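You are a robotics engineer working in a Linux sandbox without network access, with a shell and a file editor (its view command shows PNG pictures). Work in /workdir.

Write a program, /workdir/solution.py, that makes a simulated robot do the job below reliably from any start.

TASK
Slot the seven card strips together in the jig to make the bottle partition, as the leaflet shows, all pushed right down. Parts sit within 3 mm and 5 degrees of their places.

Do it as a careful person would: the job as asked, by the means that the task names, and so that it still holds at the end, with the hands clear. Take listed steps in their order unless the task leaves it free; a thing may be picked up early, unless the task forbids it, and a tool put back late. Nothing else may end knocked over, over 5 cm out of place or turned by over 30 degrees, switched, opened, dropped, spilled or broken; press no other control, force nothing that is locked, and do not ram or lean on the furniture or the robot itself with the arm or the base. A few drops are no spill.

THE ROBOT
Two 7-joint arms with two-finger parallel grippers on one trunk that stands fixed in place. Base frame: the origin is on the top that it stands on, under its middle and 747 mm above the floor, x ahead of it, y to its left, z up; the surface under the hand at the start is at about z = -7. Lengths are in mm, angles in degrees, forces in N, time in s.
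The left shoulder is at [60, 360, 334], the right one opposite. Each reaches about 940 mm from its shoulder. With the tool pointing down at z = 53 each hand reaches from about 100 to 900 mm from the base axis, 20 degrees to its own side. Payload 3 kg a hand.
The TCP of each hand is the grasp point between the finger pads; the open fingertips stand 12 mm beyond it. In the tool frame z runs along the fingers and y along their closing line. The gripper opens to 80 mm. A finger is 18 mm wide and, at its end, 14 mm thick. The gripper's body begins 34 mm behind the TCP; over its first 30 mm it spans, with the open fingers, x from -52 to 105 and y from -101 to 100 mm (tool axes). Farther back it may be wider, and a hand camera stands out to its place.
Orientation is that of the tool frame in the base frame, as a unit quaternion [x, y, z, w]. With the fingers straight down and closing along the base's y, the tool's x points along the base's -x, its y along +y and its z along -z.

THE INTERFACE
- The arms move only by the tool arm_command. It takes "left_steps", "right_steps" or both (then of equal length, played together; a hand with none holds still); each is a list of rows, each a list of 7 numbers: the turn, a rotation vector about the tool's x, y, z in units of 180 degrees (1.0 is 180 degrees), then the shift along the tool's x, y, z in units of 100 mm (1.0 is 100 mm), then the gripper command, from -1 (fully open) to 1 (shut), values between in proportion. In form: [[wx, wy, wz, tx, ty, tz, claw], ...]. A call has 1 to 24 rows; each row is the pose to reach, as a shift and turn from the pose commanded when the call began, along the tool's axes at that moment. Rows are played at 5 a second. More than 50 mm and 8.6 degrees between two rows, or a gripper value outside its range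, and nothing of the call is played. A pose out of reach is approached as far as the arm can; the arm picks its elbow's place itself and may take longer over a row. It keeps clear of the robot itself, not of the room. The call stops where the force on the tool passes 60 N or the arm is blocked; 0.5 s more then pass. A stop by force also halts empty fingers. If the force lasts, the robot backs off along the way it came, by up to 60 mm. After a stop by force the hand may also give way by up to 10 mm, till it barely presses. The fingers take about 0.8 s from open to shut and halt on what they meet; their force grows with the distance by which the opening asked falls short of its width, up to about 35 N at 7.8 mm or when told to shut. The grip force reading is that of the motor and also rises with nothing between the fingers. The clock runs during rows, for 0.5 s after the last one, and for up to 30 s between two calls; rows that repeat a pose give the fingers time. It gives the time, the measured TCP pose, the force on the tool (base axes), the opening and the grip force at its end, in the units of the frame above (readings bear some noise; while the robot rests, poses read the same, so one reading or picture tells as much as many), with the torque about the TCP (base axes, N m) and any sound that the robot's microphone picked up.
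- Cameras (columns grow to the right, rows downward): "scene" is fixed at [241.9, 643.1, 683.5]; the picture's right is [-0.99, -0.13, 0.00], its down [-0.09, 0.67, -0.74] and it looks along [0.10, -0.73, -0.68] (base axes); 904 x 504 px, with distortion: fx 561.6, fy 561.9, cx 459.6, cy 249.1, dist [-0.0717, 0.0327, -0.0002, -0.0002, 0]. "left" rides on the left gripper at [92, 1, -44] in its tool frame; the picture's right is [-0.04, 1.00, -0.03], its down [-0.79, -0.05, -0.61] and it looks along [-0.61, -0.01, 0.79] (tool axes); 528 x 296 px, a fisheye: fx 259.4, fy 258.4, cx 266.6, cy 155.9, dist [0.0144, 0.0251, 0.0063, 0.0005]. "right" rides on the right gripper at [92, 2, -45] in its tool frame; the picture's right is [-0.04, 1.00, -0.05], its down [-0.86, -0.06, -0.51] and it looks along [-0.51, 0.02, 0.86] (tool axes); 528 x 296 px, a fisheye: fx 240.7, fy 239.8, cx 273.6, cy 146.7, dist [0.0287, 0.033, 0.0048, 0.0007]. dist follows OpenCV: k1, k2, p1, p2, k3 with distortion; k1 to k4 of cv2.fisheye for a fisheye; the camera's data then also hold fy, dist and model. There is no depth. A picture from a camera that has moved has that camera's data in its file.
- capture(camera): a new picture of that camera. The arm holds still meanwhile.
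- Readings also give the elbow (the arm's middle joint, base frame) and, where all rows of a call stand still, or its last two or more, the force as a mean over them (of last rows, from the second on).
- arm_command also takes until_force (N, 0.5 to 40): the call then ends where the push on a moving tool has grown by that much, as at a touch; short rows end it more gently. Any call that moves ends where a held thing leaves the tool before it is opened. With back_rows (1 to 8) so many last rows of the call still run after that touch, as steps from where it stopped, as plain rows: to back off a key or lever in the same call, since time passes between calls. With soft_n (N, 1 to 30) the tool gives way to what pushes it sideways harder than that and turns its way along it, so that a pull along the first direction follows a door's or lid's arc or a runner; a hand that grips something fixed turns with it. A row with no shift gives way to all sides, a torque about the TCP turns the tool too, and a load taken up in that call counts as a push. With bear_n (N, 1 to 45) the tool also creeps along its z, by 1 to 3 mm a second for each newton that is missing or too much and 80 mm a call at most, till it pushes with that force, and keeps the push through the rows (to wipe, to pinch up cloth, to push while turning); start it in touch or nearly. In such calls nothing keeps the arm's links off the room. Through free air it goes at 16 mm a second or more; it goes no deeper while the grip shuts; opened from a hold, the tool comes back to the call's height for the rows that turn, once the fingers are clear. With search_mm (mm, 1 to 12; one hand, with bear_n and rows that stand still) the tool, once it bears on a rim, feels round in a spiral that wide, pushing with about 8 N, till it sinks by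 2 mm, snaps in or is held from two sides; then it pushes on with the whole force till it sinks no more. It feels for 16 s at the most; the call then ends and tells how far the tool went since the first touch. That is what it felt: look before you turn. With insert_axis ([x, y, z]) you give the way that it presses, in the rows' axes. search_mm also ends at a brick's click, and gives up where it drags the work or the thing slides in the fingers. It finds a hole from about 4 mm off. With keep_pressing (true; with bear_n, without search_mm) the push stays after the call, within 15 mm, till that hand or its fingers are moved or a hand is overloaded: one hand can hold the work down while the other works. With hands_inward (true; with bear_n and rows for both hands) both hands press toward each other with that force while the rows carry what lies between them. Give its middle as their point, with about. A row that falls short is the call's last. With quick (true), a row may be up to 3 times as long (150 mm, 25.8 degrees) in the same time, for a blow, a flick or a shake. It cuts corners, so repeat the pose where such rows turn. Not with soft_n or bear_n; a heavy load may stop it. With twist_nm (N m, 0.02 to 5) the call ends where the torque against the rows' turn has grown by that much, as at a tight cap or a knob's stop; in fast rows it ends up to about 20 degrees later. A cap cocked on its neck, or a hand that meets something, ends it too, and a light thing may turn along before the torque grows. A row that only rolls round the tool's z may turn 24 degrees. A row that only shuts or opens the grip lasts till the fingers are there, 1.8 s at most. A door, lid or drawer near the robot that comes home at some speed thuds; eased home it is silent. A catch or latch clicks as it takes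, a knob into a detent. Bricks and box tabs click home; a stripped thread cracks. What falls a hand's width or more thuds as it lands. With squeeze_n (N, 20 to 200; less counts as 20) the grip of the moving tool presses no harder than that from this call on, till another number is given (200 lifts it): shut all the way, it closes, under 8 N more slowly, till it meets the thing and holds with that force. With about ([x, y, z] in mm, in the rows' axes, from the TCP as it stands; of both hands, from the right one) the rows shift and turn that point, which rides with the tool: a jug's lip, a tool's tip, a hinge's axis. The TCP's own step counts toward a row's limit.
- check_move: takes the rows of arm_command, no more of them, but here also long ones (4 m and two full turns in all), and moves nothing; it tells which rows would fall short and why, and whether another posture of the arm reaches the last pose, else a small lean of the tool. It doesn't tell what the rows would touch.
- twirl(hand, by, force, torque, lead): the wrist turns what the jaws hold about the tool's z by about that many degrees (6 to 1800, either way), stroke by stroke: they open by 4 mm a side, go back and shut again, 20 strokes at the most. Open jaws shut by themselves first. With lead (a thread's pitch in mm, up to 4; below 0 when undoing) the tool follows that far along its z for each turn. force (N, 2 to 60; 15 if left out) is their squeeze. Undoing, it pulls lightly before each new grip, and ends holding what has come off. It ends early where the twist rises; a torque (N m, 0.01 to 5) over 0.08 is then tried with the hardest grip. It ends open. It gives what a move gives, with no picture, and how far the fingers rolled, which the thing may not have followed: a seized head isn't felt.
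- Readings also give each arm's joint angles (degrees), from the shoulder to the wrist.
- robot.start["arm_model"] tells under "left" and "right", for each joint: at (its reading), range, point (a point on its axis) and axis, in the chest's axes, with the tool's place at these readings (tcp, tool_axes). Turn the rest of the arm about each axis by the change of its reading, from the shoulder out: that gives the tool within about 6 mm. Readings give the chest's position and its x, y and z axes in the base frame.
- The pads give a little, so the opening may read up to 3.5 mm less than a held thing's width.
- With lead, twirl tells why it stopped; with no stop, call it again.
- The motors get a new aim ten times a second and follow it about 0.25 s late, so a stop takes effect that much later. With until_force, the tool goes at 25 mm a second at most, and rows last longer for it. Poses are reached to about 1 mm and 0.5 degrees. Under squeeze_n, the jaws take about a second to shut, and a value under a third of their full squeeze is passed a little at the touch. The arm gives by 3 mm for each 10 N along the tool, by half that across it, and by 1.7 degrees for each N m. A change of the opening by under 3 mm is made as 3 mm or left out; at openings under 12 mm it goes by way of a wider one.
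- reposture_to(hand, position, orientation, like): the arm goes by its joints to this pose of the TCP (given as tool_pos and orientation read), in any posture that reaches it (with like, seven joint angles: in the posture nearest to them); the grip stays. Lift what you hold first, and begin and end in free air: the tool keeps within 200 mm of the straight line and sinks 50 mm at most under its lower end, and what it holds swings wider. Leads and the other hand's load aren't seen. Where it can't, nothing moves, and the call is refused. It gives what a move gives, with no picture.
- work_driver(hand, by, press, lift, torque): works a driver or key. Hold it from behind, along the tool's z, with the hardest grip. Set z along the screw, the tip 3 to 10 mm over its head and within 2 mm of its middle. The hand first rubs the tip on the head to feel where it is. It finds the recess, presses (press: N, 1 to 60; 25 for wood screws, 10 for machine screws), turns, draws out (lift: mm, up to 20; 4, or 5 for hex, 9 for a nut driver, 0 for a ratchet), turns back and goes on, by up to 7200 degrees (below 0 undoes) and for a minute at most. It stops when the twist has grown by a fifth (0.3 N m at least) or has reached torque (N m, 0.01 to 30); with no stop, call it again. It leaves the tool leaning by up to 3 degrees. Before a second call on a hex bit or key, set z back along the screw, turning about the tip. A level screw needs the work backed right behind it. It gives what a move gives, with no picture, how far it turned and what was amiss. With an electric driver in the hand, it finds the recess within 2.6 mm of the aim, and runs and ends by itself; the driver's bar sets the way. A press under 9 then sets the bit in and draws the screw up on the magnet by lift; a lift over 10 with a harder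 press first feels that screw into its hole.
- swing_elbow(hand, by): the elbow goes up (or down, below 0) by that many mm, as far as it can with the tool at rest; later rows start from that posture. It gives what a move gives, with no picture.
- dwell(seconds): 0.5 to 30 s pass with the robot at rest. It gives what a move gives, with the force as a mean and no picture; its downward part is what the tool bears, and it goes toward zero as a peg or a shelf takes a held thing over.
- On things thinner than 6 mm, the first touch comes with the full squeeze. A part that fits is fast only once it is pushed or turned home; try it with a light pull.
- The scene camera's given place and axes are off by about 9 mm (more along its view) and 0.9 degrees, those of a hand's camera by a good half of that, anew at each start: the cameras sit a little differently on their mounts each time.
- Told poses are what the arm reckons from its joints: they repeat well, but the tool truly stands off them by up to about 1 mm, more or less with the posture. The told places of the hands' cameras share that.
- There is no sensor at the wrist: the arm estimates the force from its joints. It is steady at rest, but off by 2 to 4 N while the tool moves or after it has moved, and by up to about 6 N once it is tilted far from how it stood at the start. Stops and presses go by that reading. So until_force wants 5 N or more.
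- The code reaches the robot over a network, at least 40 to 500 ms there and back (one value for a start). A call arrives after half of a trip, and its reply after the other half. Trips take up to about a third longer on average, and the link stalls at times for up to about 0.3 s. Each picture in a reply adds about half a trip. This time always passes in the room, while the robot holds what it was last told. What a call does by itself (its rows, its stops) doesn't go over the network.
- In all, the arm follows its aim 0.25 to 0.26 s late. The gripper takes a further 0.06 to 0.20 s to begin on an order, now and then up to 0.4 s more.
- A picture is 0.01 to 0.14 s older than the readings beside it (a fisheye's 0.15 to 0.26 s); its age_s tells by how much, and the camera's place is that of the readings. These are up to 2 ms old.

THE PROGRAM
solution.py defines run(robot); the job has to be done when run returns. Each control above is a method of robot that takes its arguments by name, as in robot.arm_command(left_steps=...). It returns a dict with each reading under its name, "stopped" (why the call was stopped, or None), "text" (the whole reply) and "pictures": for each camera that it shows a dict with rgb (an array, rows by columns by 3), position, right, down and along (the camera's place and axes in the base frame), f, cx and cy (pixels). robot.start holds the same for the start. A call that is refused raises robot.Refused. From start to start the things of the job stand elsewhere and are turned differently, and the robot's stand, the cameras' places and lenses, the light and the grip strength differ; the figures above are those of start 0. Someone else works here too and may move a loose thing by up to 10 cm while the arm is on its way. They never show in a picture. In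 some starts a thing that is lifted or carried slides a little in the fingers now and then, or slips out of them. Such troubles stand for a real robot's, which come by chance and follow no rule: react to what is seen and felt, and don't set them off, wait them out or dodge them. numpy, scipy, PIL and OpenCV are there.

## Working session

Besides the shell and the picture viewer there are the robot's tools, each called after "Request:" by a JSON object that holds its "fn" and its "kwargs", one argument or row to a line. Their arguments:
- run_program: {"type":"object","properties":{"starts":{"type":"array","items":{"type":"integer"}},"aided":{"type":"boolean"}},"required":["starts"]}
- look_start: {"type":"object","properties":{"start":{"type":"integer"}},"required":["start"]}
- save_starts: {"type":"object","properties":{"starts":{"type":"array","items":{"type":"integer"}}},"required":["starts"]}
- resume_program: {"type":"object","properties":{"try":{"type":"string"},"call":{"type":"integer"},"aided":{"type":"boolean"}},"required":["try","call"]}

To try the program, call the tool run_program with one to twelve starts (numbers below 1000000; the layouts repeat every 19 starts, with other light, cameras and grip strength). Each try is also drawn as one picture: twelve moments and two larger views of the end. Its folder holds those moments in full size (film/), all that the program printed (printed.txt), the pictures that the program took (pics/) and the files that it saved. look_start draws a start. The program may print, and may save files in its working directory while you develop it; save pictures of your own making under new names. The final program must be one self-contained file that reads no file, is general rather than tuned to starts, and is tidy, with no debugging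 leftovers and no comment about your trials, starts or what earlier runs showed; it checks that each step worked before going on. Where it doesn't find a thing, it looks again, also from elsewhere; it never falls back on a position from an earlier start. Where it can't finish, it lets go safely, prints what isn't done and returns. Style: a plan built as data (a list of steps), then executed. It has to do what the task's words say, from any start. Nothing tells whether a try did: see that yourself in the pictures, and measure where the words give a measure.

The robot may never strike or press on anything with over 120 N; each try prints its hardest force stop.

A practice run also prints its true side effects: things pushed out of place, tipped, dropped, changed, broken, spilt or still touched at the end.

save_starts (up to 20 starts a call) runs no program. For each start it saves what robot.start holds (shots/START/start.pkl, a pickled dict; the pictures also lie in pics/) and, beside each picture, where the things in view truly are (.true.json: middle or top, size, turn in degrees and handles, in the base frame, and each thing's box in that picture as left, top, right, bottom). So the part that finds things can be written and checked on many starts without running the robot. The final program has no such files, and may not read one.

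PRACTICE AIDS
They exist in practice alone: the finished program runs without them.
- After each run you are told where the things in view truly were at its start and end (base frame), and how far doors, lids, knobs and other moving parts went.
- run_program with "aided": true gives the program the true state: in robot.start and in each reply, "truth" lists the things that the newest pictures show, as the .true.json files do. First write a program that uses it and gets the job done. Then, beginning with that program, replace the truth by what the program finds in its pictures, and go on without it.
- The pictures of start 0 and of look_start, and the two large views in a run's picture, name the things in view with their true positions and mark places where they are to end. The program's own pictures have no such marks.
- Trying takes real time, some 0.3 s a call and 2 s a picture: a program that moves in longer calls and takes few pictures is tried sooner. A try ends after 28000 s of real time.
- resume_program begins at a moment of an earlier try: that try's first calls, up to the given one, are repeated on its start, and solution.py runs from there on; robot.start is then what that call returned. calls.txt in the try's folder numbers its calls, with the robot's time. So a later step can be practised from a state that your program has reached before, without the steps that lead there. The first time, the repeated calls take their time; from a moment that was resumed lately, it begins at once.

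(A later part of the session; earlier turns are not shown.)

```bash
cd /workdir && cat src/60_hand.py src/70_load.py
```

```text
# ---------------------------------------------------------------- an arm with its camera, at the jig

# Corners of the hand and the wrist, in the tool's frame.
HAND_HULL = np.vstack([grid((-10, 10), (-55, 55), 12), grid((-32, 32), (-101, 101), -36), grid(-52, (-30, 30), -34),
                       grid(115, (-22, 22), (-32, -70)), grid((-50, 50), (-50, 50), (-110, -210))])
HAND_UNDERSIDE = np.vstack([grid(around(33, 6.5), around(102, 6.8), -34), grid((-52, -45, -38), around(30, 6), -34),
                            grid(np.arange(38, 116, 7), around(22, 7), -32)])
ARM_ROOM, TRUNK_ROOM = 105.0, 50.0      # to keep from the axes of the arms' bases and of the trunk
TRAVEL_Z, CARRY_Z = 105.0, 145.0        # the empty hand clears all strips, and so does a strip in the hand
FLUSH = 1.3                             # a strip that feels no higher than this is right down
PRESSING = [(18.0, 0.0), (26.0, 1.5), (32.0, 2.5), (36.0, 2.5)]      # force and sway, while a strip gets no further
JAWS = 14.0                             # an opening that fits between neighbouring strips

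# Views that show a camera the jig: heading, slant of the line of sight, distance, and step to the side.
JIG_VIEWS = [(0, 8, 260, 0), (-45, 30, 215, 0), (-90, 0, 220, 0), (-135, 20, 215, 0), (-90, 38, 200, 0),
             (0, 12, 210, 130), (0, 38, 200, 0), (0, 12, 210, -130), (45, 15, 215, 0)]
SWAY = np.array([(1, 1), (0, 0), (-1, -1), (0, 0), (-1, 1), (0, 0), (1, -1), (0, 0)])


class Hand(Arm):
    """An arm that looks and moves in the jig's frame."""

    def __init__(self, robot, side):
        super().__init__(robot, side)
        self.camera = self.pose.frame.inverse @ told_camera(robot.start["pictures"][side])
        self.slant = np.degrees(np.arctan2(-self.camera.axes[0, 2], self.camera.axes[2, 2]))
        self.eye = self.partner = None

    @property
    def jig(self):
        return self.eye.jig

    @property
    def tool(self):
        """The tool's frame in the jig's."""
        return self.jig.inverse @ self.pose.frame

    def evasions(self, pose):
        """The shifts that would keep the hand off the leaflet, the arms' bases and the trunk."""
        hull = pose.frame.point(HAND_HULL)
        low = ((hull - self.jig.at) @ self.jig.axes)[hull[:, 2] < CRUISE_Z - 35.0]
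        yield -np.max(leaflet_depth(low), initial=0.0) * self.jig.axes[:, 0]
        for axis, room in ((self.shoulder, ARM_ROOM), (self.partner.shoulder, ARM_ROOM), (ORIGIN.at, TRUNK_ROOM)):
            away = min((hull - axis) * [1.0, 1.0, 0.0], key=norm)
            yield away * max(room / norm(away) - 1.0, 0.0)

    def overhang(self, pose):
        return sum(map(norm, self.evasions(pose)))

    def cleared(self, pose):
        return pose.shifted(sum(self.evasions(pose))) if self.eye else pose

    def fits(self, pose, gap, obstacles):
        """Whether the arm reaches the pose, and the hand has room there with this opening."""
        x, share, z = grid((-9, -3, 3, 9), np.linspace(0, 1, 4), np.linspace(FINGERTIP, -30, 7)).T
        finger = np.column_stack([x, gap / 2 + share * np.interp(z, (-20, 0), (27, 14)), z])
        tool = self.jig.inverse @ pose.frame
        return self.strain(pose) < 0.9 and self.overhang(pose) < 5.0 and all(
            obstacles.distance(tool.point(points)).min() > room
            for points, room in ((np.vstack([finger, finger * [1, -1, 1]]), 1.0), (HAND_UNDERSIDE, 3.0)))

    def visit(self, goal):
        """Go to a pose over the work, with the other arm out of the way."""
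        self.partner.park()
        floor = self.jig.at[2] + TRAVEL_Z + 2.0 * max(abs(self.aim.bank) - 20.0, abs(goal.bank) - 20.0, 0.0)
        if self.aim.at[2] < floor - 5.0:
            self.go(self.aim.at_height(floor), 20.0)
        if self.aim.at[2] > CRUISE_Z - 10.0:
            self.go(self.within(goal.at_height(CRUISE_Z)), 40.0)
        self.go(goal.at_height(max(goal.at[2], floor)))
        self.mend_posture()

    def awkwardness(self, pose):
        """How hard it is to work at the pose."""
        across = max(-self.sign * pose.at[1] - 150.0, 0.0)
        crowding = max(260.0 - norm((pose.at - self.partner.shoulder)[:2]), 0.0)
        return 10.0 * self.strain(pose) + self.overhang(pose) + across / 25.0 + crowding / 5.0

    def effort(self, pose):
        """How hard it is to get to the pose and to work there."""
        return (self.awkwardness(pose) + norm(pose.at - self.aim.at) / 200.0
                + abs(self.roll(pose) - self.roll(self.aim)) / 180.0)

    def tips_at(self, point, heading, pitch):
        """The pose that has the fingertips' lowest edge at a point of the jig's frame."""
        pose = Pose(self.jig.point(point), self.jig.yaw + heading, pitch)
        return pose.shifted(-pose.axes @ [-8.0 * np.sign(pitch), 0.0, FINGERTIP])

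    def sway(self, goal, reach):
        """Sink or rise to the goal while swaying across and along the jig."""
        rise = self.aim.at[2] - goal.at[2]
        self.play([goal.shifted(self.jig.axes[:, :2] @ (reach * side)).raised(rise * (1.0 - row / len(SWAY)))
                   for row, side in enumerate(SWAY, 1)])

    def press(self, flush):
        """Push down to the pose with shut fingers, as hard as it takes. Returns the heights before and after."""
        self.opening = 0.0
        if norm((self.aim.at - flush.at)[:2]) > 2.2 * PITCH or self.aim.at[2] > flush.at[2] + 90.0:
            self.visit(flush.raised(50.0))
        self.go(flush.at_height(self.aim.at[2]))
        self.feel(flush.raised(-4.0), 8.0, 2.0)
        first = height = self.pose.at[2] - flush.at[2]
        stalls = 0
        while stalls < len(PRESSING) and height > FLUSH:
            force, sway = PRESSING[stalls]
            sink = GIVE * np.clip(force - self.force[2], 0.0, force)
            self.sway(flush.at_height(self.aim.at[2] - sink), np.array([0.0, sway]))
            before, height = height, min(height, self.pose.at[2] - flush.at[2])
            stalls += before - height < 1.0
        self.go(flush.raised(2.0 * max(first, 0.0) + 12.0), 10.0)
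        return first, height

    def touch(self, near, force):
        """Lower the fingers onto what lies about at the pose, and bear on it. Returns the pose of the touch."""
        self.visit(near)
        if not self.feel(near.raised(10.0), 8.0):
            self.feel(near.raised(-15.0), 6.0, 1.5)
        self.play([self.aim] * 3, bear_n=force)
        self.aim = near.at_height(self.pose.at[2] - GIVE * self.force[2])
        return near.at_height(self.pose.at[2])

    def set_down(self, goal):
        """Stand the held strip down by feel, and let go of it."""
        if norm((self.aim.at - goal.at)[:2]) > 15.0 or abs(wrap(self.aim.heading - goal.heading)) > 10.0:
            height = self.jig.at[2] + CARRY_Z
            self.go(self.aim.at_height(max(self.aim.at[2], height)), 15.0)
            self.visit(goal.at_height(height))
        self.go(goal.at_height(self.aim.at[2]))
        if not self.feel(goal.raised(20.0), 8.0):
            self.feel(goal.raised(-20.0), 8.0, 2.0)
        self.sway(goal.at_height(self.pose.at[2] - 1.5), np.array([0.0, 3.0]))
        self.feel(goal.raised(-20.0), 8.0, 2.0)
        self.set_jaws(JAWS)

    def let_go(self):
        """Put down whatever the hand still holds, right where it is."""
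        if self.holds:
            self.set_down(Pose(self.aim.at, self.aim.heading).at_height(self.jig.at[2] + TABLE_Z + 3.0 * FINGERTIP))

    def picture(self):
        self.play([self.aim])
        return self.call(self.robot.capture, camera=self.side)["pictures"][self.side]

    def view(self):
        return self.eye.view(self.picture(), self.pose.frame, self.gap)

    def gaze(self, target, heading, slant, distance, aside):
        """The pose that shows the camera a point of the jig's frame. The right hand mirrors the left one's."""
        pose = Pose(self.jig.point(target), self.jig.yaw + self.sign * heading, self.slant - slant)
        offset = turn("ZY", [pose.heading, -slant]) @ [0.0, self.sign * aside, distance]
        return self.cleared(self.within(pose.shifted(offset - pose.axes @ self.camera.at)))

    def look(self, *sight):
        """A view from there, or None if the arm can't get there."""
        pose = self.gaze(*sight)
        if self.strain(pose) < 0.8 and self.overhang(pose) < 5.0:
            with suppress(OutOfReach):
                self.visit(pose)
                return self.view()
        return None

    def looks(self, target, sights):
        return [view for view in (self.look(target, *sight) for sight in sights) if view]

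    def survey(self, x, y):
        """Look down on a spot of the bench from high up. Returns the jig's frame if the picture shows it."""
        self.partner.park()
        self.cruise(self.within(Pose(np.array([x, y, CRUISE_Z]), 0.0, self.slant - 10.0)))
        picture = self.picture()
        for eye in map(Eye, wooden_plates(picture)):
            if eye.learn(eye.view(picture, self.pose.frame, self.gap)):
                return eye.jig
        return None

    def study_jig(self, rough):
        """Look at the jig from all round, to learn the camera's mount and the jig's place. False if that fails."""
        self.eye = Eye(rough)
        if self.span(Pose(rough.at, 0.0)) > FULL_SPAN[1]:
            return False
        for sight in JIG_VIEWS:
            view = self.look(ORIGIN.at, *sight)
            if view and not self.eye.learn(view) and not self.eye.sightings:
                break
        return len(self.eye.sightings) >= 5


# ---------------------------------------------------------------- a strip in the hand

ONE_CARD = 2.45         # jaws that stay wider than this hold more than one strip
LIFT = 90.0             # a carried strip clears all others
ALONG = {"long": (0.0, PITCH, -PITCH), "short": (PITCH / 2, -PITCH / 2)}      # grips that stay clear of the slots

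# Heights over its place: where a strip first meets something, and from where on it stands by itself.
ENTRY = {"long": 25.0, "short": 57.0}
CAUGHT = {"long": 13.0, "short": 46.0}
# The way down, in stages: till what height, at how many mm a row, and with what sway across and along the jig.
WAY_DOWN = {"long": [(12.0, 0.4, (2.0, 2.0)), (0.0, 1.5, (0.0, 0.0))],
            "short": [(41.0, 0.75, (0.0, 1.8)), (29.0, 1.2, (0.0, 0.0)), (17.0, 0.4, (0.0, 2.0)),
                      (0.0, 0.75, (0.0, 1.0))]}
# What to try while a strip gets no further: by how much the aim may run ahead of it, and the sway.
COAXING = {"long": [(5.0, (0, 0)), (2.0, (3, 3)), (4.0, (3, 3)), (1.0, (4, 4)), (5.0, (3, 3))],
           "short": [(11.0, (0, 0)), (12.0, (0, 3)), (5.0, (0, 4)), (13.0, (2, 3)), (3.0, (3, 4)), (15.0, (0, 3.5))]}


def half_turned(frame, turned):
    return frame.nudged([0, 0, 0, 0, 0, 180.0 * turned])


def is_caught(strip, place):
    """Whether the strip stands in the slots of the place, so that it only wants pushing down."""
    own = place.frame.inverse @ strip.frame
    along, aside, height = own.point(-UP * HEIGHT / 2) + UP * HEIGHT / 2
    return (strip.kind == place.kind and own.axes[2, 2] > 0.97 and abs(own.axes[0, 0]) > 0.995
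            and abs(along) < 4.0 and abs(aside) < 5.0 and height < CAUGHT[place.kind])


@dataclass(frozen=True, eq=False)
class Grip:
    """A way to hold a strip: by which hand, where along it, with what pitch of the tool, and how deep."""
    hand: Hand
    kind: str
    along: float
    pitch: float
    depth: float = 11.0      # of the TCP under the strip's top edge

    @property
    def tool(self):
        """The tool in the strip's frame."""
        return Frame(np.array([self.along, 0.0, HEIGHT / 2 - self.depth]),
                     turn("y", self.pitch) @ FINGERS_DOWN, 1.0 / self.hand.jig.scale)

    def pose(self, frame):
        """The tool's pose that has the strip at this frame."""
        tool = self.hand.jig @ frame @ self.tool
        return Pose.of(tool.at, tool.axes)

    def cost(self, *frames):
        poses = [self.pose(frame) for frame in frames]
        passed = [pose.raised(by) for pose in poses for by in (0.0, LIFT)]
        return (max(map(self.hand.awkwardness, passed)) + 100.0 * (max(map(self.hand.strain, passed)) > 1.0)
                + abs(self.pitch) / 10.0 + abs(self.along - 5.0) / 10.0
                + sum(abs(self.hand.span(pose) - 470.0) / 300.0 for pose in poses))


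class Load:
    """A strip between the fingers, from the grasp to the release."""

    def __init__(self, grip, frame):
        self.hand = hand = grip.hand
        self.kind, self.source, self.way_up = grip.kind, grip.pose(frame), hand.jig.axes @ frame.axes[:, 2]
        hand.opening = JAWS
        hand.visit(self.drawn(65.0))
        hand.go(self.drawn(28.0))
        if hand.feel(self.source, 10.0) and norm(hand.pose.at - self.source.at) > 3.0:
            raise Trouble(f"the fingers met something on their way round a {self.kind} strip")
        hand.set_jaws(0.0)
        self.grip = replace(grip, along=frame.inverse.point(hand.tool.at)[0])
        self.first_gap = hand.gap
        if not 0.5 * CARD < hand.gap < ONE_CARD:
            hand.set_jaws(JAWS)
            raise Trouble(f"the fingers did not get hold of a {self.kind} strip")

    def drawn(self, by):
        """The tool's pose with the strip drawn so far out of its rack."""
        return self.source.shifted(by * self.way_up)

    def check_hold(self):
        """The pads sink deeper into a strip that has slid partly out from between them."""
        if not self.hand.holds:
            raise Trouble(f"a {self.kind} strip slipped out of the fingers")
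        if self.hand.gap < self.first_gap - 0.25:
            raise Trouble(f"a {self.kind} strip slid in the fingers")

    def carry_to(self, home):
        hand = self.hand
        hand.go(self.drawn(20.0), 5.0)
        self.check_hold()
        hand.go(self.drawn(20.0).raised(LIFT - 20.0), 15.0)
        self.check_hold()
        hand.visit(home.raised(LIFT))
        self.check_hold()
        met = hand.feel(home.raised(ENTRY[self.kind] + 4.0), 8.0)
        self.check_hold()
        if met:
            raise Trouble(f"a {self.kind} strip met something over the jig")

    def work_down(self, home):
        """Ease the strip down to its place, swaying it past the slots' mouths, and let go of it."""
        hand, coaxing, stalls = self.hand, COAXING[self.kind], 0
        height = hand.pose.at[2] - home.at[2]
        while hand.holds and stalls < len(coaxing) and height > (3.0 if stalls else 0.0):
            pace, sway = next(how for till, *how in WAY_DOWN[self.kind] if height >= till * hand.jig.scale)
            lead, more_sway = coaxing[stalls]
            level = max(hand.aim.at[2] - home.at[2] - len(SWAY) * pace, height - lead)
            hand.sway(home.raised(level), np.maximum(sway, more_sway))
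            before, height = height, min(height, hand.pose.at[2] - home.at[2])
            stalls = stalls + 1 if before - height < 1.0 else 0
            note('down %.1f' % height, stalls)  #dev
        say(f'{self.kind[0]}{hand.side[0].upper()}{height:.1f}')  #dev
        if height > CAUGHT[self.kind] * hand.jig.scale:
            self.check_hold()
            raise Trouble(f"a {self.kind} strip did not go into its slots")
        hand.play([home.raised(height + 0.5)] * 2)
        hand.set_jaws(JAWS)
        hand.go(home.raised(max(height, 0.0) + 60.0), 15.0)
```

```bash
cd /workdir && cat src/75_rescue.py src/80_job.py
```

```text
# ---------------------------------------------------------------- picking up a strip that has fallen

# The trunk's foot and bracket and the arms' base plates, in the base frame; the rest of the bench, in the jig's.
ROBOT_FEET = (box((-52, 52), (-52, 52), (-30, 75)) + box((0, 78), (-30, 30), (-30, 115))
              + box((-90, 152), (255, 465), (-30, 10)) + box((-90, 152), (-465, -255), (-30, 10)))
OTHERS_ROOM = sum((box(xs, ys, (-30, 15)) for xs, ys in (
    ((-500, 500), (300, 900)), ((-500, 500), (-900, -310)), ((105, 500), (-900, 900)))), NOTHING)
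TABLE = box((-900, 900), (-900, 900), (TABLE_Z - 30.0, TABLE_Z))
BANKS = (0.0, 12.0, 22.0, 28.0, 34.0, 45.0)
HOLDS = (20.0, 15.0, 12.0, 10.0, 8.0) # how far the fingertips go past the strip's edge
TEETH = {"long": (0.0, 38.0, -38.0, 73.0, -73.0), "short": (19.0, -19.0, 52.0, -52.0, 65.0, -65.0)}

# A strip's sides by their angle from the top edge, with the cost of taking it there. For handing it over from there:
# the slant of both tools, the pitch of the new grip and its side.
SIDES = {0: 0.0, 90: 6.0, 180: 4.0, 270: 4.0}
HANDING = {90: (45.0, 0.0, 180), 180: (80.0, 20.0, 0), 270: (45.0, 0.0, 0)}
MEETING = np.array([400.0, 0.0, 400.0])
BESIDE_JIG = -PLATE[0] - HEIGHT / 2 - 3.0      # the middle of a strip that lies along the jig's near side

# Tipping a flat strip up about its foot at the jig's side. One finger lifts the free edge, the other takes over with
# its tip well under it, and the first swings across, so that the strip rises between the two.
# A stage is a push (N) with keys: the rows that lead there, the strip's angle, the slack to its edge, the tool's
# pitch, yaw and bank, and the point of the fingers that bears: how far aside, and how far up from their tips.
TIPPING_GAP = 30.0
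TIPPING_START = (0.5, 14.0, 16, 0, 0, -28.5, 0.0)
TIPPING = [(0, [(6, 0.5, 1.0, 16, 0, 0, -28.5, 0.0), (1, 0.5, 2.0, 16, 4, 0, -28.5, 0.0),
                (1, -1, 1.5, 16, 4, 0, -28.5, 0.0)]),
           (7, [(1, -1, 0.0, 16, 4, 0, -28.5, 0.0), (4, -1, 0.0, 16, 4, 0, -28.5, 0.0)]),
           (7, [(9, 16, 0.0, 16, 4, -13.5, -28.5, 0.0)]),
           (7, [(3, 16, 0.0, 16, 0, -13.5, -28.5, 0.0), (1, 16, 0.0, 16, 0, -13.5, 28.5, 13.6),
                (3, 16, 0.0, 15, -4, -13.5, 28.5, 13.6)]),
           (7, [(7, 23, 0.0, 10, -4, -24, 28.5, 13.6)]),
           (7, [(3, 23, 0.0, 10, 0, -24, 28.5, 13.6), (1, 23, 0.0, 10, 0, -24, 15.0, 7.6),
                (3, 23, 0.0, 10, 6, -24, 15.0, 7.6)]),
           (6, [(16, 34, 0.0, 16, 55, -24, 15.0, 7.6)]),
           (0, [(1, 34, 0.5, 16, 55, -24, 15.0, 7.6), (18, 55, 0.5, -10, 90, 0, 15.0, 7.6)]),
           (0, [(10, 72, 0.0, 0, 90, 0, 15.0, 20.0)])]


@dataclass(frozen=True, eq=False)
class Tipping:
    """A way to tip a strip up: by which hand, where along the jig's side, and which way round the hand swings."""
    hand: Hand
    y: float
    sense: float

    def inward(self, angle):
        return self.hand.jig.axes @ turn("y", angle)[:, 0]

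    def pose(self, angle, slack, pitch, yaw, bank, aside, up):
        jig, aside = self.hand.jig, self.sense * aside
        axes = jig.axes @ turn("YZX", [pitch, self.sense * yaw, self.sense * bank]) @ FINGERS_DOWN
        foot = jig.point([-PLATE[0], self.y, TABLE_Z]) + 1.04 * aside * jig.axes[:, 1]
        edge = foot - (HEIGHT * jig.scale + slack) * self.inward(angle)
        return Pose.of(edge - axes @ [-9.0, aside, FINGERTIP - up], axes)

    @cached_property
    def keys(self):
        return [self.pose(*TIPPING_START)] + [self.pose(*keys[-1][1:]) for _, keys in TIPPING]

    def fits(self, obstacles):
        return all(self.hand.fits(pose, TIPPING_GAP, obstacles) for pose in self.keys[::-1])

    def cost(self):
        return sum(self.hand.strain(pose) + abs(self.hand.span(pose) - 470.0) / 300.0 for pose in self.keys)

    def perform(self):
        hand, last = self.hand, TIPPING_START
        hand.opening = TIPPING_GAP
        rise = hand.touch(self.keys[0], 5.0).at[2] - self.pose(0.0, *last[1:]).at[2]
        hand.play([self.keys[0].raised(rise)] * 2)
        for push, keys in TIPPING:
            inward = hand.aim.axes.T @ self.inward((last[0] + keys[-1][1]) / 2)
            poses = []
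            for rows, *key in keys:
                poses += [self.pose(*values).raised(rise) for values in np.linspace(last, key, rows + 1)[1:]]
                last = key
            if hand.play(poses, **(dict(bear_n=push, insert_axis=inward.tolist()) if push else {})):
                raise Trouble("the hand was stopped while tipping a strip up")
            if norm(hand.pose.at - poses[-1].at) > 10.0:
                raise Trouble("the fingers lost the edge of the strip that they were tipping up")
        hand.set_jaws(0.0)


def lying_frame(frame):
    """The level frame of a lying strip, with x from its bottom edge to its top edge."""
    return Frame.level(frame.at, np.degrees(np.arctan2(frame.axes[1, 2], frame.axes[0, 2])))


def sliding_route(kind, start, goal_ys, obstacles, cell=8.0, step=10.0):
    """Level frames that lead a flat strip round the obstacles, till its bottom edge lies along the jig's side."""
    ranges = np.arange(0.0, 360.0, step), BESIDE_JIG + around(200.0, cell), around(320.0, cell)
    gaps = np.min([obstacles.distance(grid(*ranges[1:], TABLE_Z + height)) for height in (4.0, 50.0)], axis=0)
    nearness = np.exp(-np.maximum(gaps, -15.0) / 7.0).reshape(len(ranges[1]), -1)
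    window = around(96.0, cell)
    covered = ((np.abs(grid(window, window) @ turn("z", yaw)[:2, :2]) < [HEIGHT / 2 + 2, LENGTH[kind] / 2 + 8]).all(1)
               for yaw in ranges[0])
    toll = np.array([30.0 * cv2.dilate(nearness, np.uint8(area).reshape(len(window), -1)) for area in covered])
    toll[:, 0], toll[:, :, 0] = np.inf, np.inf

    def node(*values):
        return tuple(np.abs(marks - value).argmin() for marks, value in zip(ranges, values))
    goals = {node(180.0, BESIDE_JIG, y): y for y in goal_ys}
    moves, to_go = grid(*[(-1, 0, 1)] * 3).astype(int), np.full(toll.shape, np.inf)
    to_go[tuple(zip(*goals))] = 0.0
    for _ in range(90):
        to_go = np.minimum(to_go, toll + grey_erosion(to_go, structure=-norm(moves).reshape(3, 3, 3), mode="wrap"))
    here, route = node(start.yaw % 360.0, *start.at[:2]), [np.array([start.yaw, *start.at[:2]])]
    while here not in goals and len(route) < 90:
        nodes = (here + moves) % toll.shape
        best = np.argmin(to_go[tuple(nodes.T)] + 0.99 * norm(moves))
        here = tuple(nodes[best])
        route.append(route[-1] + moves[best] * [step, cell, cell])
    rest = np.array([wrap(180.0 - route[-1][0]), BESIDE_JIG - route[-1][1], goals.get(here, 0.0) - route[-1][2]])
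    route = np.repeat([route[0], *route, route[-1] + rest, route[-1] + rest], 2, axis=0)
    return [Frame.level([x, y, start.at[2]], yaw) for yaw, x, y in gaussian_filter1d(route, 1.2, 0, mode="nearest")]


@dataclass(frozen=True, eq=False)
class Grasp:
    """A way to take a fallen strip by one of its sides."""
    grip: Grip
    side: int
    pose: Pose
    opening: float


def side_up(kind, side):
    """In a strip's frame, the frame of a like strip that has its top edge where this one has the side."""
    reach = (LENGTH[kind] - HEIGHT) / 2 if side % 180 else 0.0
    return ORIGIN.nudged([0, 0, 0, 0, side, 0]) @ Frame.level(reach * UP)


class Rescue:
    """One step toward getting a fallen strip back into a rack."""

    def __init__(self, job, strip):
        self.job, self.hands, self.kind, self.frame = job, job.hands, strip.kind, strip.frame
        self.obstacles = job.obstacles

    def act(self):
        """Returns the frame that the strip should have now, or None if it stands in a rack."""
        if self.frame.point(STRIPS[self.kind].edges)[..., 2].max() > TABLE_Z + 7.0:
            grasp = next(self.grasps(), None)
            return self.lift(grasp) if grasp else self.drag()
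        lying = lying_frame(self.frame)
        if abs(lying.at[0] - BESIDE_JIG) < 4.0 and abs(wrap(lying.yaw - 180.0)) < 4.0:
            for tipping in self.tippings(lying.at[1]):
                return self.tip_up(tipping)
        return self.slide(lying)

    def grasps(self):
        """Ways to get the fingers round one of the strip's edges, the easiest first."""
        options = []
        for side, turned, bank, hold in itertools.product(SIDES, (False, True), BANKS, HOLDS):
            frame = half_turned(self.frame, turned) @ side_up(self.kind, side)
            _, slope, lean = Rotation.from_matrix(frame.axes).as_euler("ZYX", degrees=True)
            skew = lean - np.copysign(bank, lean)
            _, sine, cosine = np.abs(turn("x", skew)[:, 2])
            if abs(lean) < bank or abs(skew) > 72.0 or abs(slope) > 35.0 or hold > 30.0 * cosine:
                continue
            under, over = 4.0 + 2.0 * cosine, 4.0 + (2.0 + hold * sine) / cosine      # from the edge to each finger
            held = frame.nudged([0, 0, 0, -skew, 0, 0], UP * HEIGHT / 2)
            held = held.nudged([0, np.copysign(over - under, skew) / 2, 0, 0, 0, 0])
            spots = (around(15.0, 15.0), around(30.0, 15.0)) if side % 180 else (TEETH[self.kind], (0.0, 15.0))
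            for hand, along, pitch in itertools.product(self.hands, *spots):
                grip = Grip(hand, self.kind, along, pitch, hold - FINGERTIP)
                cost = grip.cost(held) - hold / 3.0 + (skew / 25.0) ** 2 + bank / 15.0 + SIDES[side]
                options.append((cost + self.job.whim(), Grasp(grip, side, grip.pose(held), under + over)))
                object.__setattr__(options[-1][1], 'info', (hand.side[0], float(along), float(pitch), bank, round(skew), hold, side))  #dev
        firm = self.job.firm + TABLE
        for _, grasp in sorted(options, key=lambda option: option[0]):
            hand = grasp.grip.hand
            if hand.fits(grasp.pose, grasp.opening - 12.0, firm) and all(
                    hand.fits(grasp.pose.backed(by), grasp.opening, self.obstacles) for by in (0.0, 30.0)):
                yield grasp

    def lift(self, grasp):
        say('lift' + ','.join(map(str, grasp.info)).replace('.0', ''))  #dev
        grip, hand = grasp.grip, grasp.grip.hand
        hand.opening = grasp.opening
        hand.visit(grasp.pose.backed(30.0))
        met = hand.feel(grasp.pose.backed(30.0), 8.0) or hand.feel(grasp.pose, 6.0, 2.5)
        if met and norm(hand.pose.at - grasp.pose.at) > 8.0:
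            raise Trouble(f"the fingers did not get round the fallen {self.kind} strip")
        hand.set_jaws(0.0, 1)
        say('g%.0f' % hand.gap)  #dev
        if self.job.seated and abs(self.frame.at[1]) < PLATE[1] and abs(self.frame.axes[0, 0]) > 0.9:
            # Pressed sideways, the long strips jam in the jig's combs and do not come up with a strip that is astride.
            hand.play(hand.path(hand.aim.backed(12.0), 1.5), bear_n=7.0, insert_axis=[1.0, 0.0, 0.0])
        hand.play(hand.path(hand.aim.raised(LENGTH[self.kind] if grasp.side % 180 else HEIGHT), 5.0))
        say('g%.1f' % hand.gap)  #dev
        if hand.gap > ONE_CARD and not grasp.side:
            self.part(grip)
        self.job.shelve(self.hand_over(grip, grasp.side))

    def part(self, grip):
        """Of two strips that came up together, put the lower one back into its slot and take the higher one."""
        say('part')  #dev
        hand = grip.hand
        slot = min(self.job.slots, key=lambda slot: norm(slot.at - hand.tool.at))
        self.job.set_down(grip, [slot])
        self.job.loose.append(Strip(self.kind, slot))
        for _ in range(6):
            hand.go(hand.aim.raised(5.0))
            hand.set_jaws(0.0)
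            if hand.gap < ONE_CARD:
                return
            hand.set_jaws(JAWS)

    def hand_over(self, grip, side):
        """Pass a strip that is held by another side from hand to hand, till it is held by its top edge."""
        if not side:
            return grip
        say('hand')  #dev
        giver, taker = grip.hand, grip.hand.partner
        if not giver.holds:
            raise Trouble(f"the fingers do not hold the {self.kind} strip")
        slant, pitch, next_side = HANDING[side]
        offer = Pose(MEETING + [0.0, 30.0 * giver.sign, 0.0], -90.0 * giver.sign, grip.pitch - slant)
        frame = taker.jig.inverse @ offer.frame @ (side_up(self.kind, side) @ grip.tool).inverse
        frame = half_turned(frame @ side_up(self.kind, next_side), True)
        grip = max((Grip(taker, self.kind, along, pitch) for along in ALONG[self.kind]),
                   key=lambda grip: norm(grip.pose(frame).at - offer.at))
        poses = {giver: offer, taker: grip.pose(frame)}
        taker.opening = 30.0
        for hand, pose in poses.items():
            hand.cruise(pose.backed(120.0))
        giver.go(offer)
        taker.go(poses[taker].backed(50.0))
        taker.feel(poses[taker], 10.0)
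        taker.set_jaws(0.0)
        if taker.holds:
            giver.set_jaws(30.0)
        for hand, pose in poses.items():
            hand.go(pose.backed(120.0), 15.0)
        return self.hand_over(grip, next_side)

    def tippings(self, y):
        """Ways to tip up the strip if it lies there along the jig's side, the easiest first."""
        options = [Tipping(hand, y + slot, sense) for hand, slot, sense in itertools.product(
            self.hands, {"long": (-19.0, 19.0), "short": around(24.0, 8.0)}[self.kind], (1.0, -1.0))]
        options.sort(key=lambda tipping: tipping.cost() + self.job.whim())
        return (tipping for tipping in options if abs(tipping.y) < 80.0 and tipping.fits(self.obstacles))

    def tip_up(self, tipping):
        say('tip')  #dev
        tipping.perform()
        along = (tipping.y - self.frame.at[1]) * tipping.sense
        return self.job.shelve(Grip(tipping.hand, self.kind, along, 0.0))

    def slide(self, lying):
        """Slide the flat strip over the table toward a place where it can be tipped up."""
        say('slide')  #dev
        goal_ys = [y for y in around(76.0, 19.0) if next(self.tippings(y), None)]
        if not goal_ys:
            raise Trouble(f"there is no room to tip up the fallen {self.kind} strip")
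        route = sliding_route(self.kind, lying, goal_ys, self.obstacles)
        return self.draw([frame @ lying.inverse for frame in route], bear_n=9.0)

    def drag(self):
        """Draw the strip off what it lies on, toward the free table."""
        say('drag')  #dev
        corners = self.frame.point(STRIPS[self.kind].edges[:, 0])
        shifts = [Frame.level([-by, 0.0, 0.0]) for by in np.arange(0.0, max(corners[:, 0].max() + 95.0, 30.0), 5.0)]
        feet = ROBOT_FEET.placed(self.hands[0].jig.inverse)
        free = itertools.takewhile(lambda shift: feet.distance(shift.point(corners)).min() > 0.0, shifts)
        return self.draw(list(free), until_force=15.0)

    def draw(self, moves, **manner):
        """Bear on the strip with the fingertips and take it through as many of the moves as the hand can follow."""
        options = []
        for hand, gap, pose, penalty in self.presses():
< truncated lines 276-299 >
...e = self.frame.point(grid(around(LENGTH[self.kind] / 2, 2.0), (-CARD / 2, CARD / 2), around(HEIGHT / 2, 2.0)))
        holds = [(80.0, side + skew, abs(skew) / 10.0) for side in (90.0, -90.0) for skew in (0.0, 20.0, -20.0)]
        holds += [(0.0, heading, 5.0) for heading in (0.0, 90.0, 180.0, -90.0)]
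        for hand, along, (gap, heading, penalty) in itertools.product(self.hands, (0.0, -19.0, 19.0), holds):
            over = Frame.level(self.frame.point([along, 0.0, 0.0]), self.frame.yaw + heading)
            x, y, z = over.inverse.point(face).T
            under = (np.abs(x) < 10.0) & (np.abs(np.abs(y) - gap / 2 - 7.0) < 8.0)
            if under.any():
                at = hand.jig.point(over.at + z[under].max() * UP) + FINGERTIP * UP
                pose = Pose(at, hand.jig.yaw + over.yaw)
                yield hand, gap, pose, penalty + abs(along) / 10.0 + hand.strain(pose)


# ---------------------------------------------------------------- the job

RACK_Y = {"left": 207.0, "right": -207.0}      # a rack stands about here, beyond each end of the jig
COUNT = {"long": 3, "short": 4}
SURVEY_SPOTS = [(x, y) for x in (340, 440) for y in (-100, -330, 100, 300)]      # in the base frame
SEARCH_SPOTS = np.vstack([grid(-20, around(220, 110), 15), grid(-150, around(160, 160), 0)])
LIKELY, SURE = 8.0, 14.0      # evidence for a fallen strip
PATIENCE = 30                 # tries at picking up fallen strips, in all


def attempt(action, *arguments):
    """Do something that may not work out. False if it doesn't."""
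    try:
        action(*arguments)
    except Trouble as trouble:
        print(f"Setback: {trouble}.")
        return False
    return True


class Job:
    """The two hands, the strips that still stand in the racks, and those that are in the jig."""

    def __init__(self, robot):
        self.robot = robot
        self.arms = self.hands = left, right = Hand(robot, "left"), Hand(robot, "right")
        left.partner, right.partner = right, left
        self.racks, self.loose, self.seated = {}, [], []
        self.upset, self.rescues, self.dice = False, 0, np.random.default_rng(0)

    @property
    def busy_hand(self):
        return min(self.hands, key=lambda hand: hand.aim.at[2])

    @property
    def slots(self):
        return [rack @ Frame.level([0.0, y, RACK_Z + HEIGHT / 2])
                for side, rack in self.racks.items() for y in RACK_SLOTS[side]]

    @property
    def firm(self):
        return sum((RACKS[side].placed(frame) for side, frame in self.racks.items()), JIG + shapes_of(self.seated))

    @property
    def known(self):
        return self.firm + shapes_of(self.loose)

    @property
    def obstacles(self):
        return self.known + OTHERS_ROOM + ROBOT_FEET.placed(self.busy_hand.jig.inverse)

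    def whim(self):
        """A made-up cost that grows with each rescue, so that what has failed is not just done again."""
        return min(self.rescues - 1.0, 6.0) * self.dice.random()

    def find_jig(self):
        self.robot.tag = 'jig'  #dev
        for x, y in SURVEY_SPOTS:
            rough = self.arms[y < 0].survey(x, y)
            hands = [hand for hand in self.arms if rough and hand.study_jig(rough)]
            if hands:
                self.hands = hands
                if len(hands) == 1:
                    hands[0].partner.eye = Eye(hands[0].jig)
                return
        raise Trouble("the jig is not to be found")

    def looks(self, target, sights, favourite=None):
        """At least two views of a point of the jig's frame, by the favourite hand or else the handiest."""
        def cost(hand):
            return hand is not favourite, sum(hand.effort(hand.gaze(target, *sight)) for sight in sights)
        for hand in sorted(self.hands, key=cost):
            views = hand.looks(target, sights)
            if len(views) > 1:
                return views
        raise Trouble("neither hand gets a view of the work")

    def find_strips(self):
        self.robot.tag = 'rack'  #dev
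        self.loose = []
        for side in sorted(RACKS, key=lambda side: side != self.busy_hand.side):
            middle = (0.0, RACK_Y[side])
            views = self.looks([*middle, 50.0], [(0, 8, 190, -125), (0, 8, 190, 125)])
            strips = find_standing(views, middle, (100.0, 80.0), self.seated)
            if side not in self.racks:
                self.racks[side] = find_rack(views, RACKS[side], middle, self.known + shapes_of(strips))
            self.loose += [strip for strip in strips
                           if any(abs(strip.frame.at[1] - slot.at[1]) < 6.0 for slot in self.slots)]
        note('found', [(s.kind, s.frame.at) for s in self.loose])  #dev

    def choose(self, strips, place):
        """The easiest way to bring one of the strips to the place: the strip, the grip, and its frames at both ends."""
        options = [(strip, Grip(hand, strip.kind, along, pitch),
                    half_turned(strip.frame, turned), half_turned(place.frame, laid_turned))
                   for strip in strips for hand, along, pitch, turned, laid_turned in itertools.product(
                       self.hands, ALONG[strip.kind], (0.0, 10.0, 17.0, 24.0, -8.0), (False, True), (False, True))]
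        return min(options, key=lambda option: option[1].cost(*option[2:]) + abs(option[2].yaw) / 180.0
                   + 0.5 * (option[1].hand is not self.busy_hand))

    def pick(self, place):
        """Take hold of a strip for the place, after a last look at it. Returns it with the tool's pose there."""
        strips = [strip for strip in self.loose if strip.kind == place.kind]
        if not strips:
            raise Trouble(f"no {place.kind} strip stands in a rack")
        strip, grip, *_ = self.choose(strips, place)
        self.loose.remove(strip)
        self.robot.tag = 'strip'  #dev
        views = self.looks(strip.frame.at + 25.0 * UP, [(0, 12, 165, -95), (0, 12, 165, 95)], grip.hand)
        seen = find_standing(views, strip.frame.at[:2], (45.0, 5.0), self.loose + self.seated)
        if not seen or seen[0].kind != place.kind:
            raise Trouble(f"a {place.kind} strip no longer stands where it did")
        _, grip, source, target = self.choose(seen[:1], place)
        note('plan', strip.kind, source.at, grip.hand.side, grip.along, grip.pitch, round(source.yaw), round(target.yaw), strip.frame.change_to(seen[0].frame))  #dev
        self.robot.tag = f'held {grip.kind} {grip.along:.2f} {grip.pitch}'  #dev
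        load = Load(grip, source)
        return load, load.grip.pose(target)

    def slot_in(self, place):
        """Bring a strip from its rack to the place, after tidying up if the last try at that went wrong."""
        if self.upset:
            self.tidy_up(place)
        if place not in self.seated:
            self.upset = True
            self.bring(*self.pick(place))
            self.seated.append(place)
        self.upset = False

    def bring(self, load, home):
        try:
            load.carry_to(home)
            load.work_down(home)
        except Trouble:
            if load.hand.holds:
                self.shelve(load.grip)
            raise

    def set_down(self, grip, frames):
        """Stand the held strip at the handiest of the frames, and return that one."""
        hand, obstacles = grip.hand, self.obstacles
        if not hand.holds:
            raise Trouble(f"the fingers do not hold the {grip.kind} strip")

        def cost(option):
            pose = grip.pose(half_turned(*option))
            return hand.effort(pose) + 10.0 * hand.strain(pose.raised(LIFT)) + 20.0 * (not hand.fits(pose, 0.0, obstacles))
        frame, turned = min(itertools.product(frames, (False, True)), key=cost)
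        hand.set_down(grip.pose(half_turned(frame, turned)))
        return frame

    def shelve(self, grip):
        """Stand the held strip in a free slot of a rack."""
        self.set_down(grip, [slot for slot in self.slots
                             if all(abs(strip.frame.at[1] - slot.at[1]) > 17.0 for strip in self.loose)])

    def missing_kinds(self):
        there = [strip.kind for strip in self.loose + self.seated]
        return [kind for kind in COUNT if there.count(kind) < COUNT[kind]]

    def search(self, near, expected):
        """Look for a missing strip, first about the given point and then all over the work place."""
        near = np.clip(near, [-200.0, -240.0, 0.0], [0.0, 240.0, 15.0])
        finds = [(LIKELY, None)]
        for spot in [near, *sorted(SEARCH_SPOTS, key=lambda spot: norm(spot - near))]:
            worth, strip = self.look_for_strip(spot, expected)
            if worth > 0.7 * LIKELY and norm((strip.frame.at - spot)[:2]) > 60.0:
                worth, strip = self.look_for_strip(strip.frame.at, [strip])
            finds.append((worth, strip))
            if worth > SURE:
                break
        return max(finds, key=lambda find: find[0])[1]

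    def look_for_strip(self, spot, expected):
        hand = min(self.hands, key=lambda hand: abs(hand.span(Pose(hand.jig.point(spot + 120.0 * UP), 0.0)) - 450.0))
        hand.opening = 80.0
        self.robot.tag = f'fallen {self.robot.n}'  #dev
        views = hand.looks(spot, [(0, 15, 215, -115), (0, 35, 225, 0), (0, 15, 215, 115), (-70, 0, 205, 70)])
        find = find_fallen(views, self.missing_kinds(), spot, self.known, expected) if len(views) > 1 else (0.0, None)
        report(self, hand, spot, expected, find[1])  #dev
        return find

    def tidy_up(self, place):
        """Take stock after a setback, and stand what has fallen in a rack again, unless it fell into its place."""
        near, expected = self.busy_hand.tool.at, [place]
        while self.rescues < PATIENCE:
            self.let_go()
#final            self.find_strips()
            if 'again' in vars(self): near, expected, _ = vars(self).pop('again')  #dev
            else: self.find_strips()  #dev
            self.again = near, expected, 0; checkpoint(self, 'search'); del self.again  #dev
            strip = self.missing_kinds() and self.search(near, expected)
            if not strip:
                return
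            self.rescues += 1
            if place not in self.seated and is_caught(strip, place):
                self.seated.append(place)
                self.push_down(place)
            else:
                self.found = strip; checkpoint(self, 'found'); del self.found  #dev
                attempt(Rescue(self, strip).act)
            near, expected = strip.frame.at, [strip]

    def push_down(self, place):
        """Press on the strip's top edge, and feel that it is right down at both ends. True if it gave way."""
        befores, afters = np.transpose([self.press(place.frame.point([along, 0.0, HEIGHT / 2]))
                                        for along in (0.0, -PITCH, PITCH)])
        say('p' + ','.join('%.1f' % b + ('>%.1f' % a) * int(a != b) for b, a in zip(befores, afters)))  #dev
        if max(afters[1:]) > 2.0:
            raise Trouble(f"a {place.kind} strip stays {max(afters[1:]):.0f} mm high")
        return max(befores - afters) > 1.0

    def press(self, point):
        """Press on a point of the jig's frame, askew so that no strip gets between the fingers."""
        options = [(hand, hand.tips_at(point, heading, pitch)) for hand, heading, pitch in itertools.product(
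            self.hands, range(-150, 180, 30), (0.0, 12.0, 24.0)) if heading % 90]
        hand, flush = min(options, key=lambda option: option[0].effort(option[1]) + option[1].pitch / 12.0)
        return hand.press(flush)

    def inspect(self):
        """Look the partition over, and press again what seems to have come up meanwhile."""
        self.robot.tag = 'inspect'  #dev
        high = [place for place, rise in self.rises(self.seated) if rise > 1.8]
        if any([self.push_down(place) for place in high]):
            raise Trouble("a strip had come up again")

    def rises(self, places):
        """For each place, how far the higher end of its strip stands above it."""
        views = self.busy_hand.looks(30.0 * UP, [(0, 30, 175, -70), (0, 0, 175, 70), (-90, 10, 185, 0)])
        for place in places:
            fit = fit_seated(views, place, [other for other in self.seated if other is not place])
            ends = [[end * LENGTH[place.kind] / 2, 0.0, 0.0] for end in (1, -1)]
            note('seated', place.kind, place.frame.change_to(fit.frame), round(fit.support, 2))  #dev
            yield place, np.max((fit.frame.point(ends) - place.frame.point(ends))[:, 2]) * (place.kind == "short")

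    def clear_hands(self):
        for hand in (self.busy_hand, self.busy_hand.partner):
            hand.park()

    def let_go(self):
        for hand in self.arms:
            hand.let_go()


# ---------------------------------------------------------------- the plan

@dataclass(frozen=True)
class Step:
    words: str
    action: Callable
    arguments: tuple = ()
    tries: int = 4

    def perform(self, job):
        """Try the step till it works. False if it doesn't."""
        return any(checkpoint(job, self.words) or attempt(self.action, job, *self.arguments) for _ in range(self.tries))  #dev
#final        return any(attempt(self.action, job, *self.arguments) for _ in range(self.tries))


# The leaflet's steps: the long strips with their slots up, then the inner and the outer short ones with theirs down.
LEAFLET = [("long", [("far", PITCH, 0.0), ("middle", 0.0, 0.0), ("near", -PITCH, 0.0)]),
           ("short", [("inner left", 0.0, 0.5 * PITCH), ("inner right", 0.0, -0.5 * PITCH)]),
           ("short", [("outer left", 0.0, 1.5 * PITCH), ("outer right", 0.0, -1.5 * PITCH)])]


def make_plan():
    plan = [Step("find the jig", Job.find_jig), Step("find the strips", Job.find_strips)]
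    for kind, places in LEAFLET:
        for name, x, y in places:
            place = Strip(kind, Frame.level([x, y, HEIGHT / 2], 90.0 if kind == "long" else 0.0))
            plan.append(Step(f"slot in the {name} {kind} strip", Job.slot_in, (place,), tries=9))
            if kind == "short":
                plan.append(Step(f"push the {name} {kind} strip right down", Job.push_down, (place,)))
        plan.append(Step("check that all strips so far are right down", Job.inspect))
    return plan + [Step("take the hands clear", Job.clear_hands)]


def run(robot):
    job, plan = restore() or Job(robot), make_plan()  #dev
#final    job, plan = Job(robot), make_plan()
    for number, step in enumerate(plan):
        if number < getattr(job, 'number', 0): continue  #dev
        job.number = number  #dev
        if before(job, step): return  #dev
        if not step.perform(job):
            print('FAILED', step.words)  #dev
#final            print("Not done: " + "; ".join(rest.words for rest in plan[number:]) + ".")
            attempt(job.let_go)
            attempt(job.clear_hands)
            return
    print("The partition is made, with all seven strips right down.")
```

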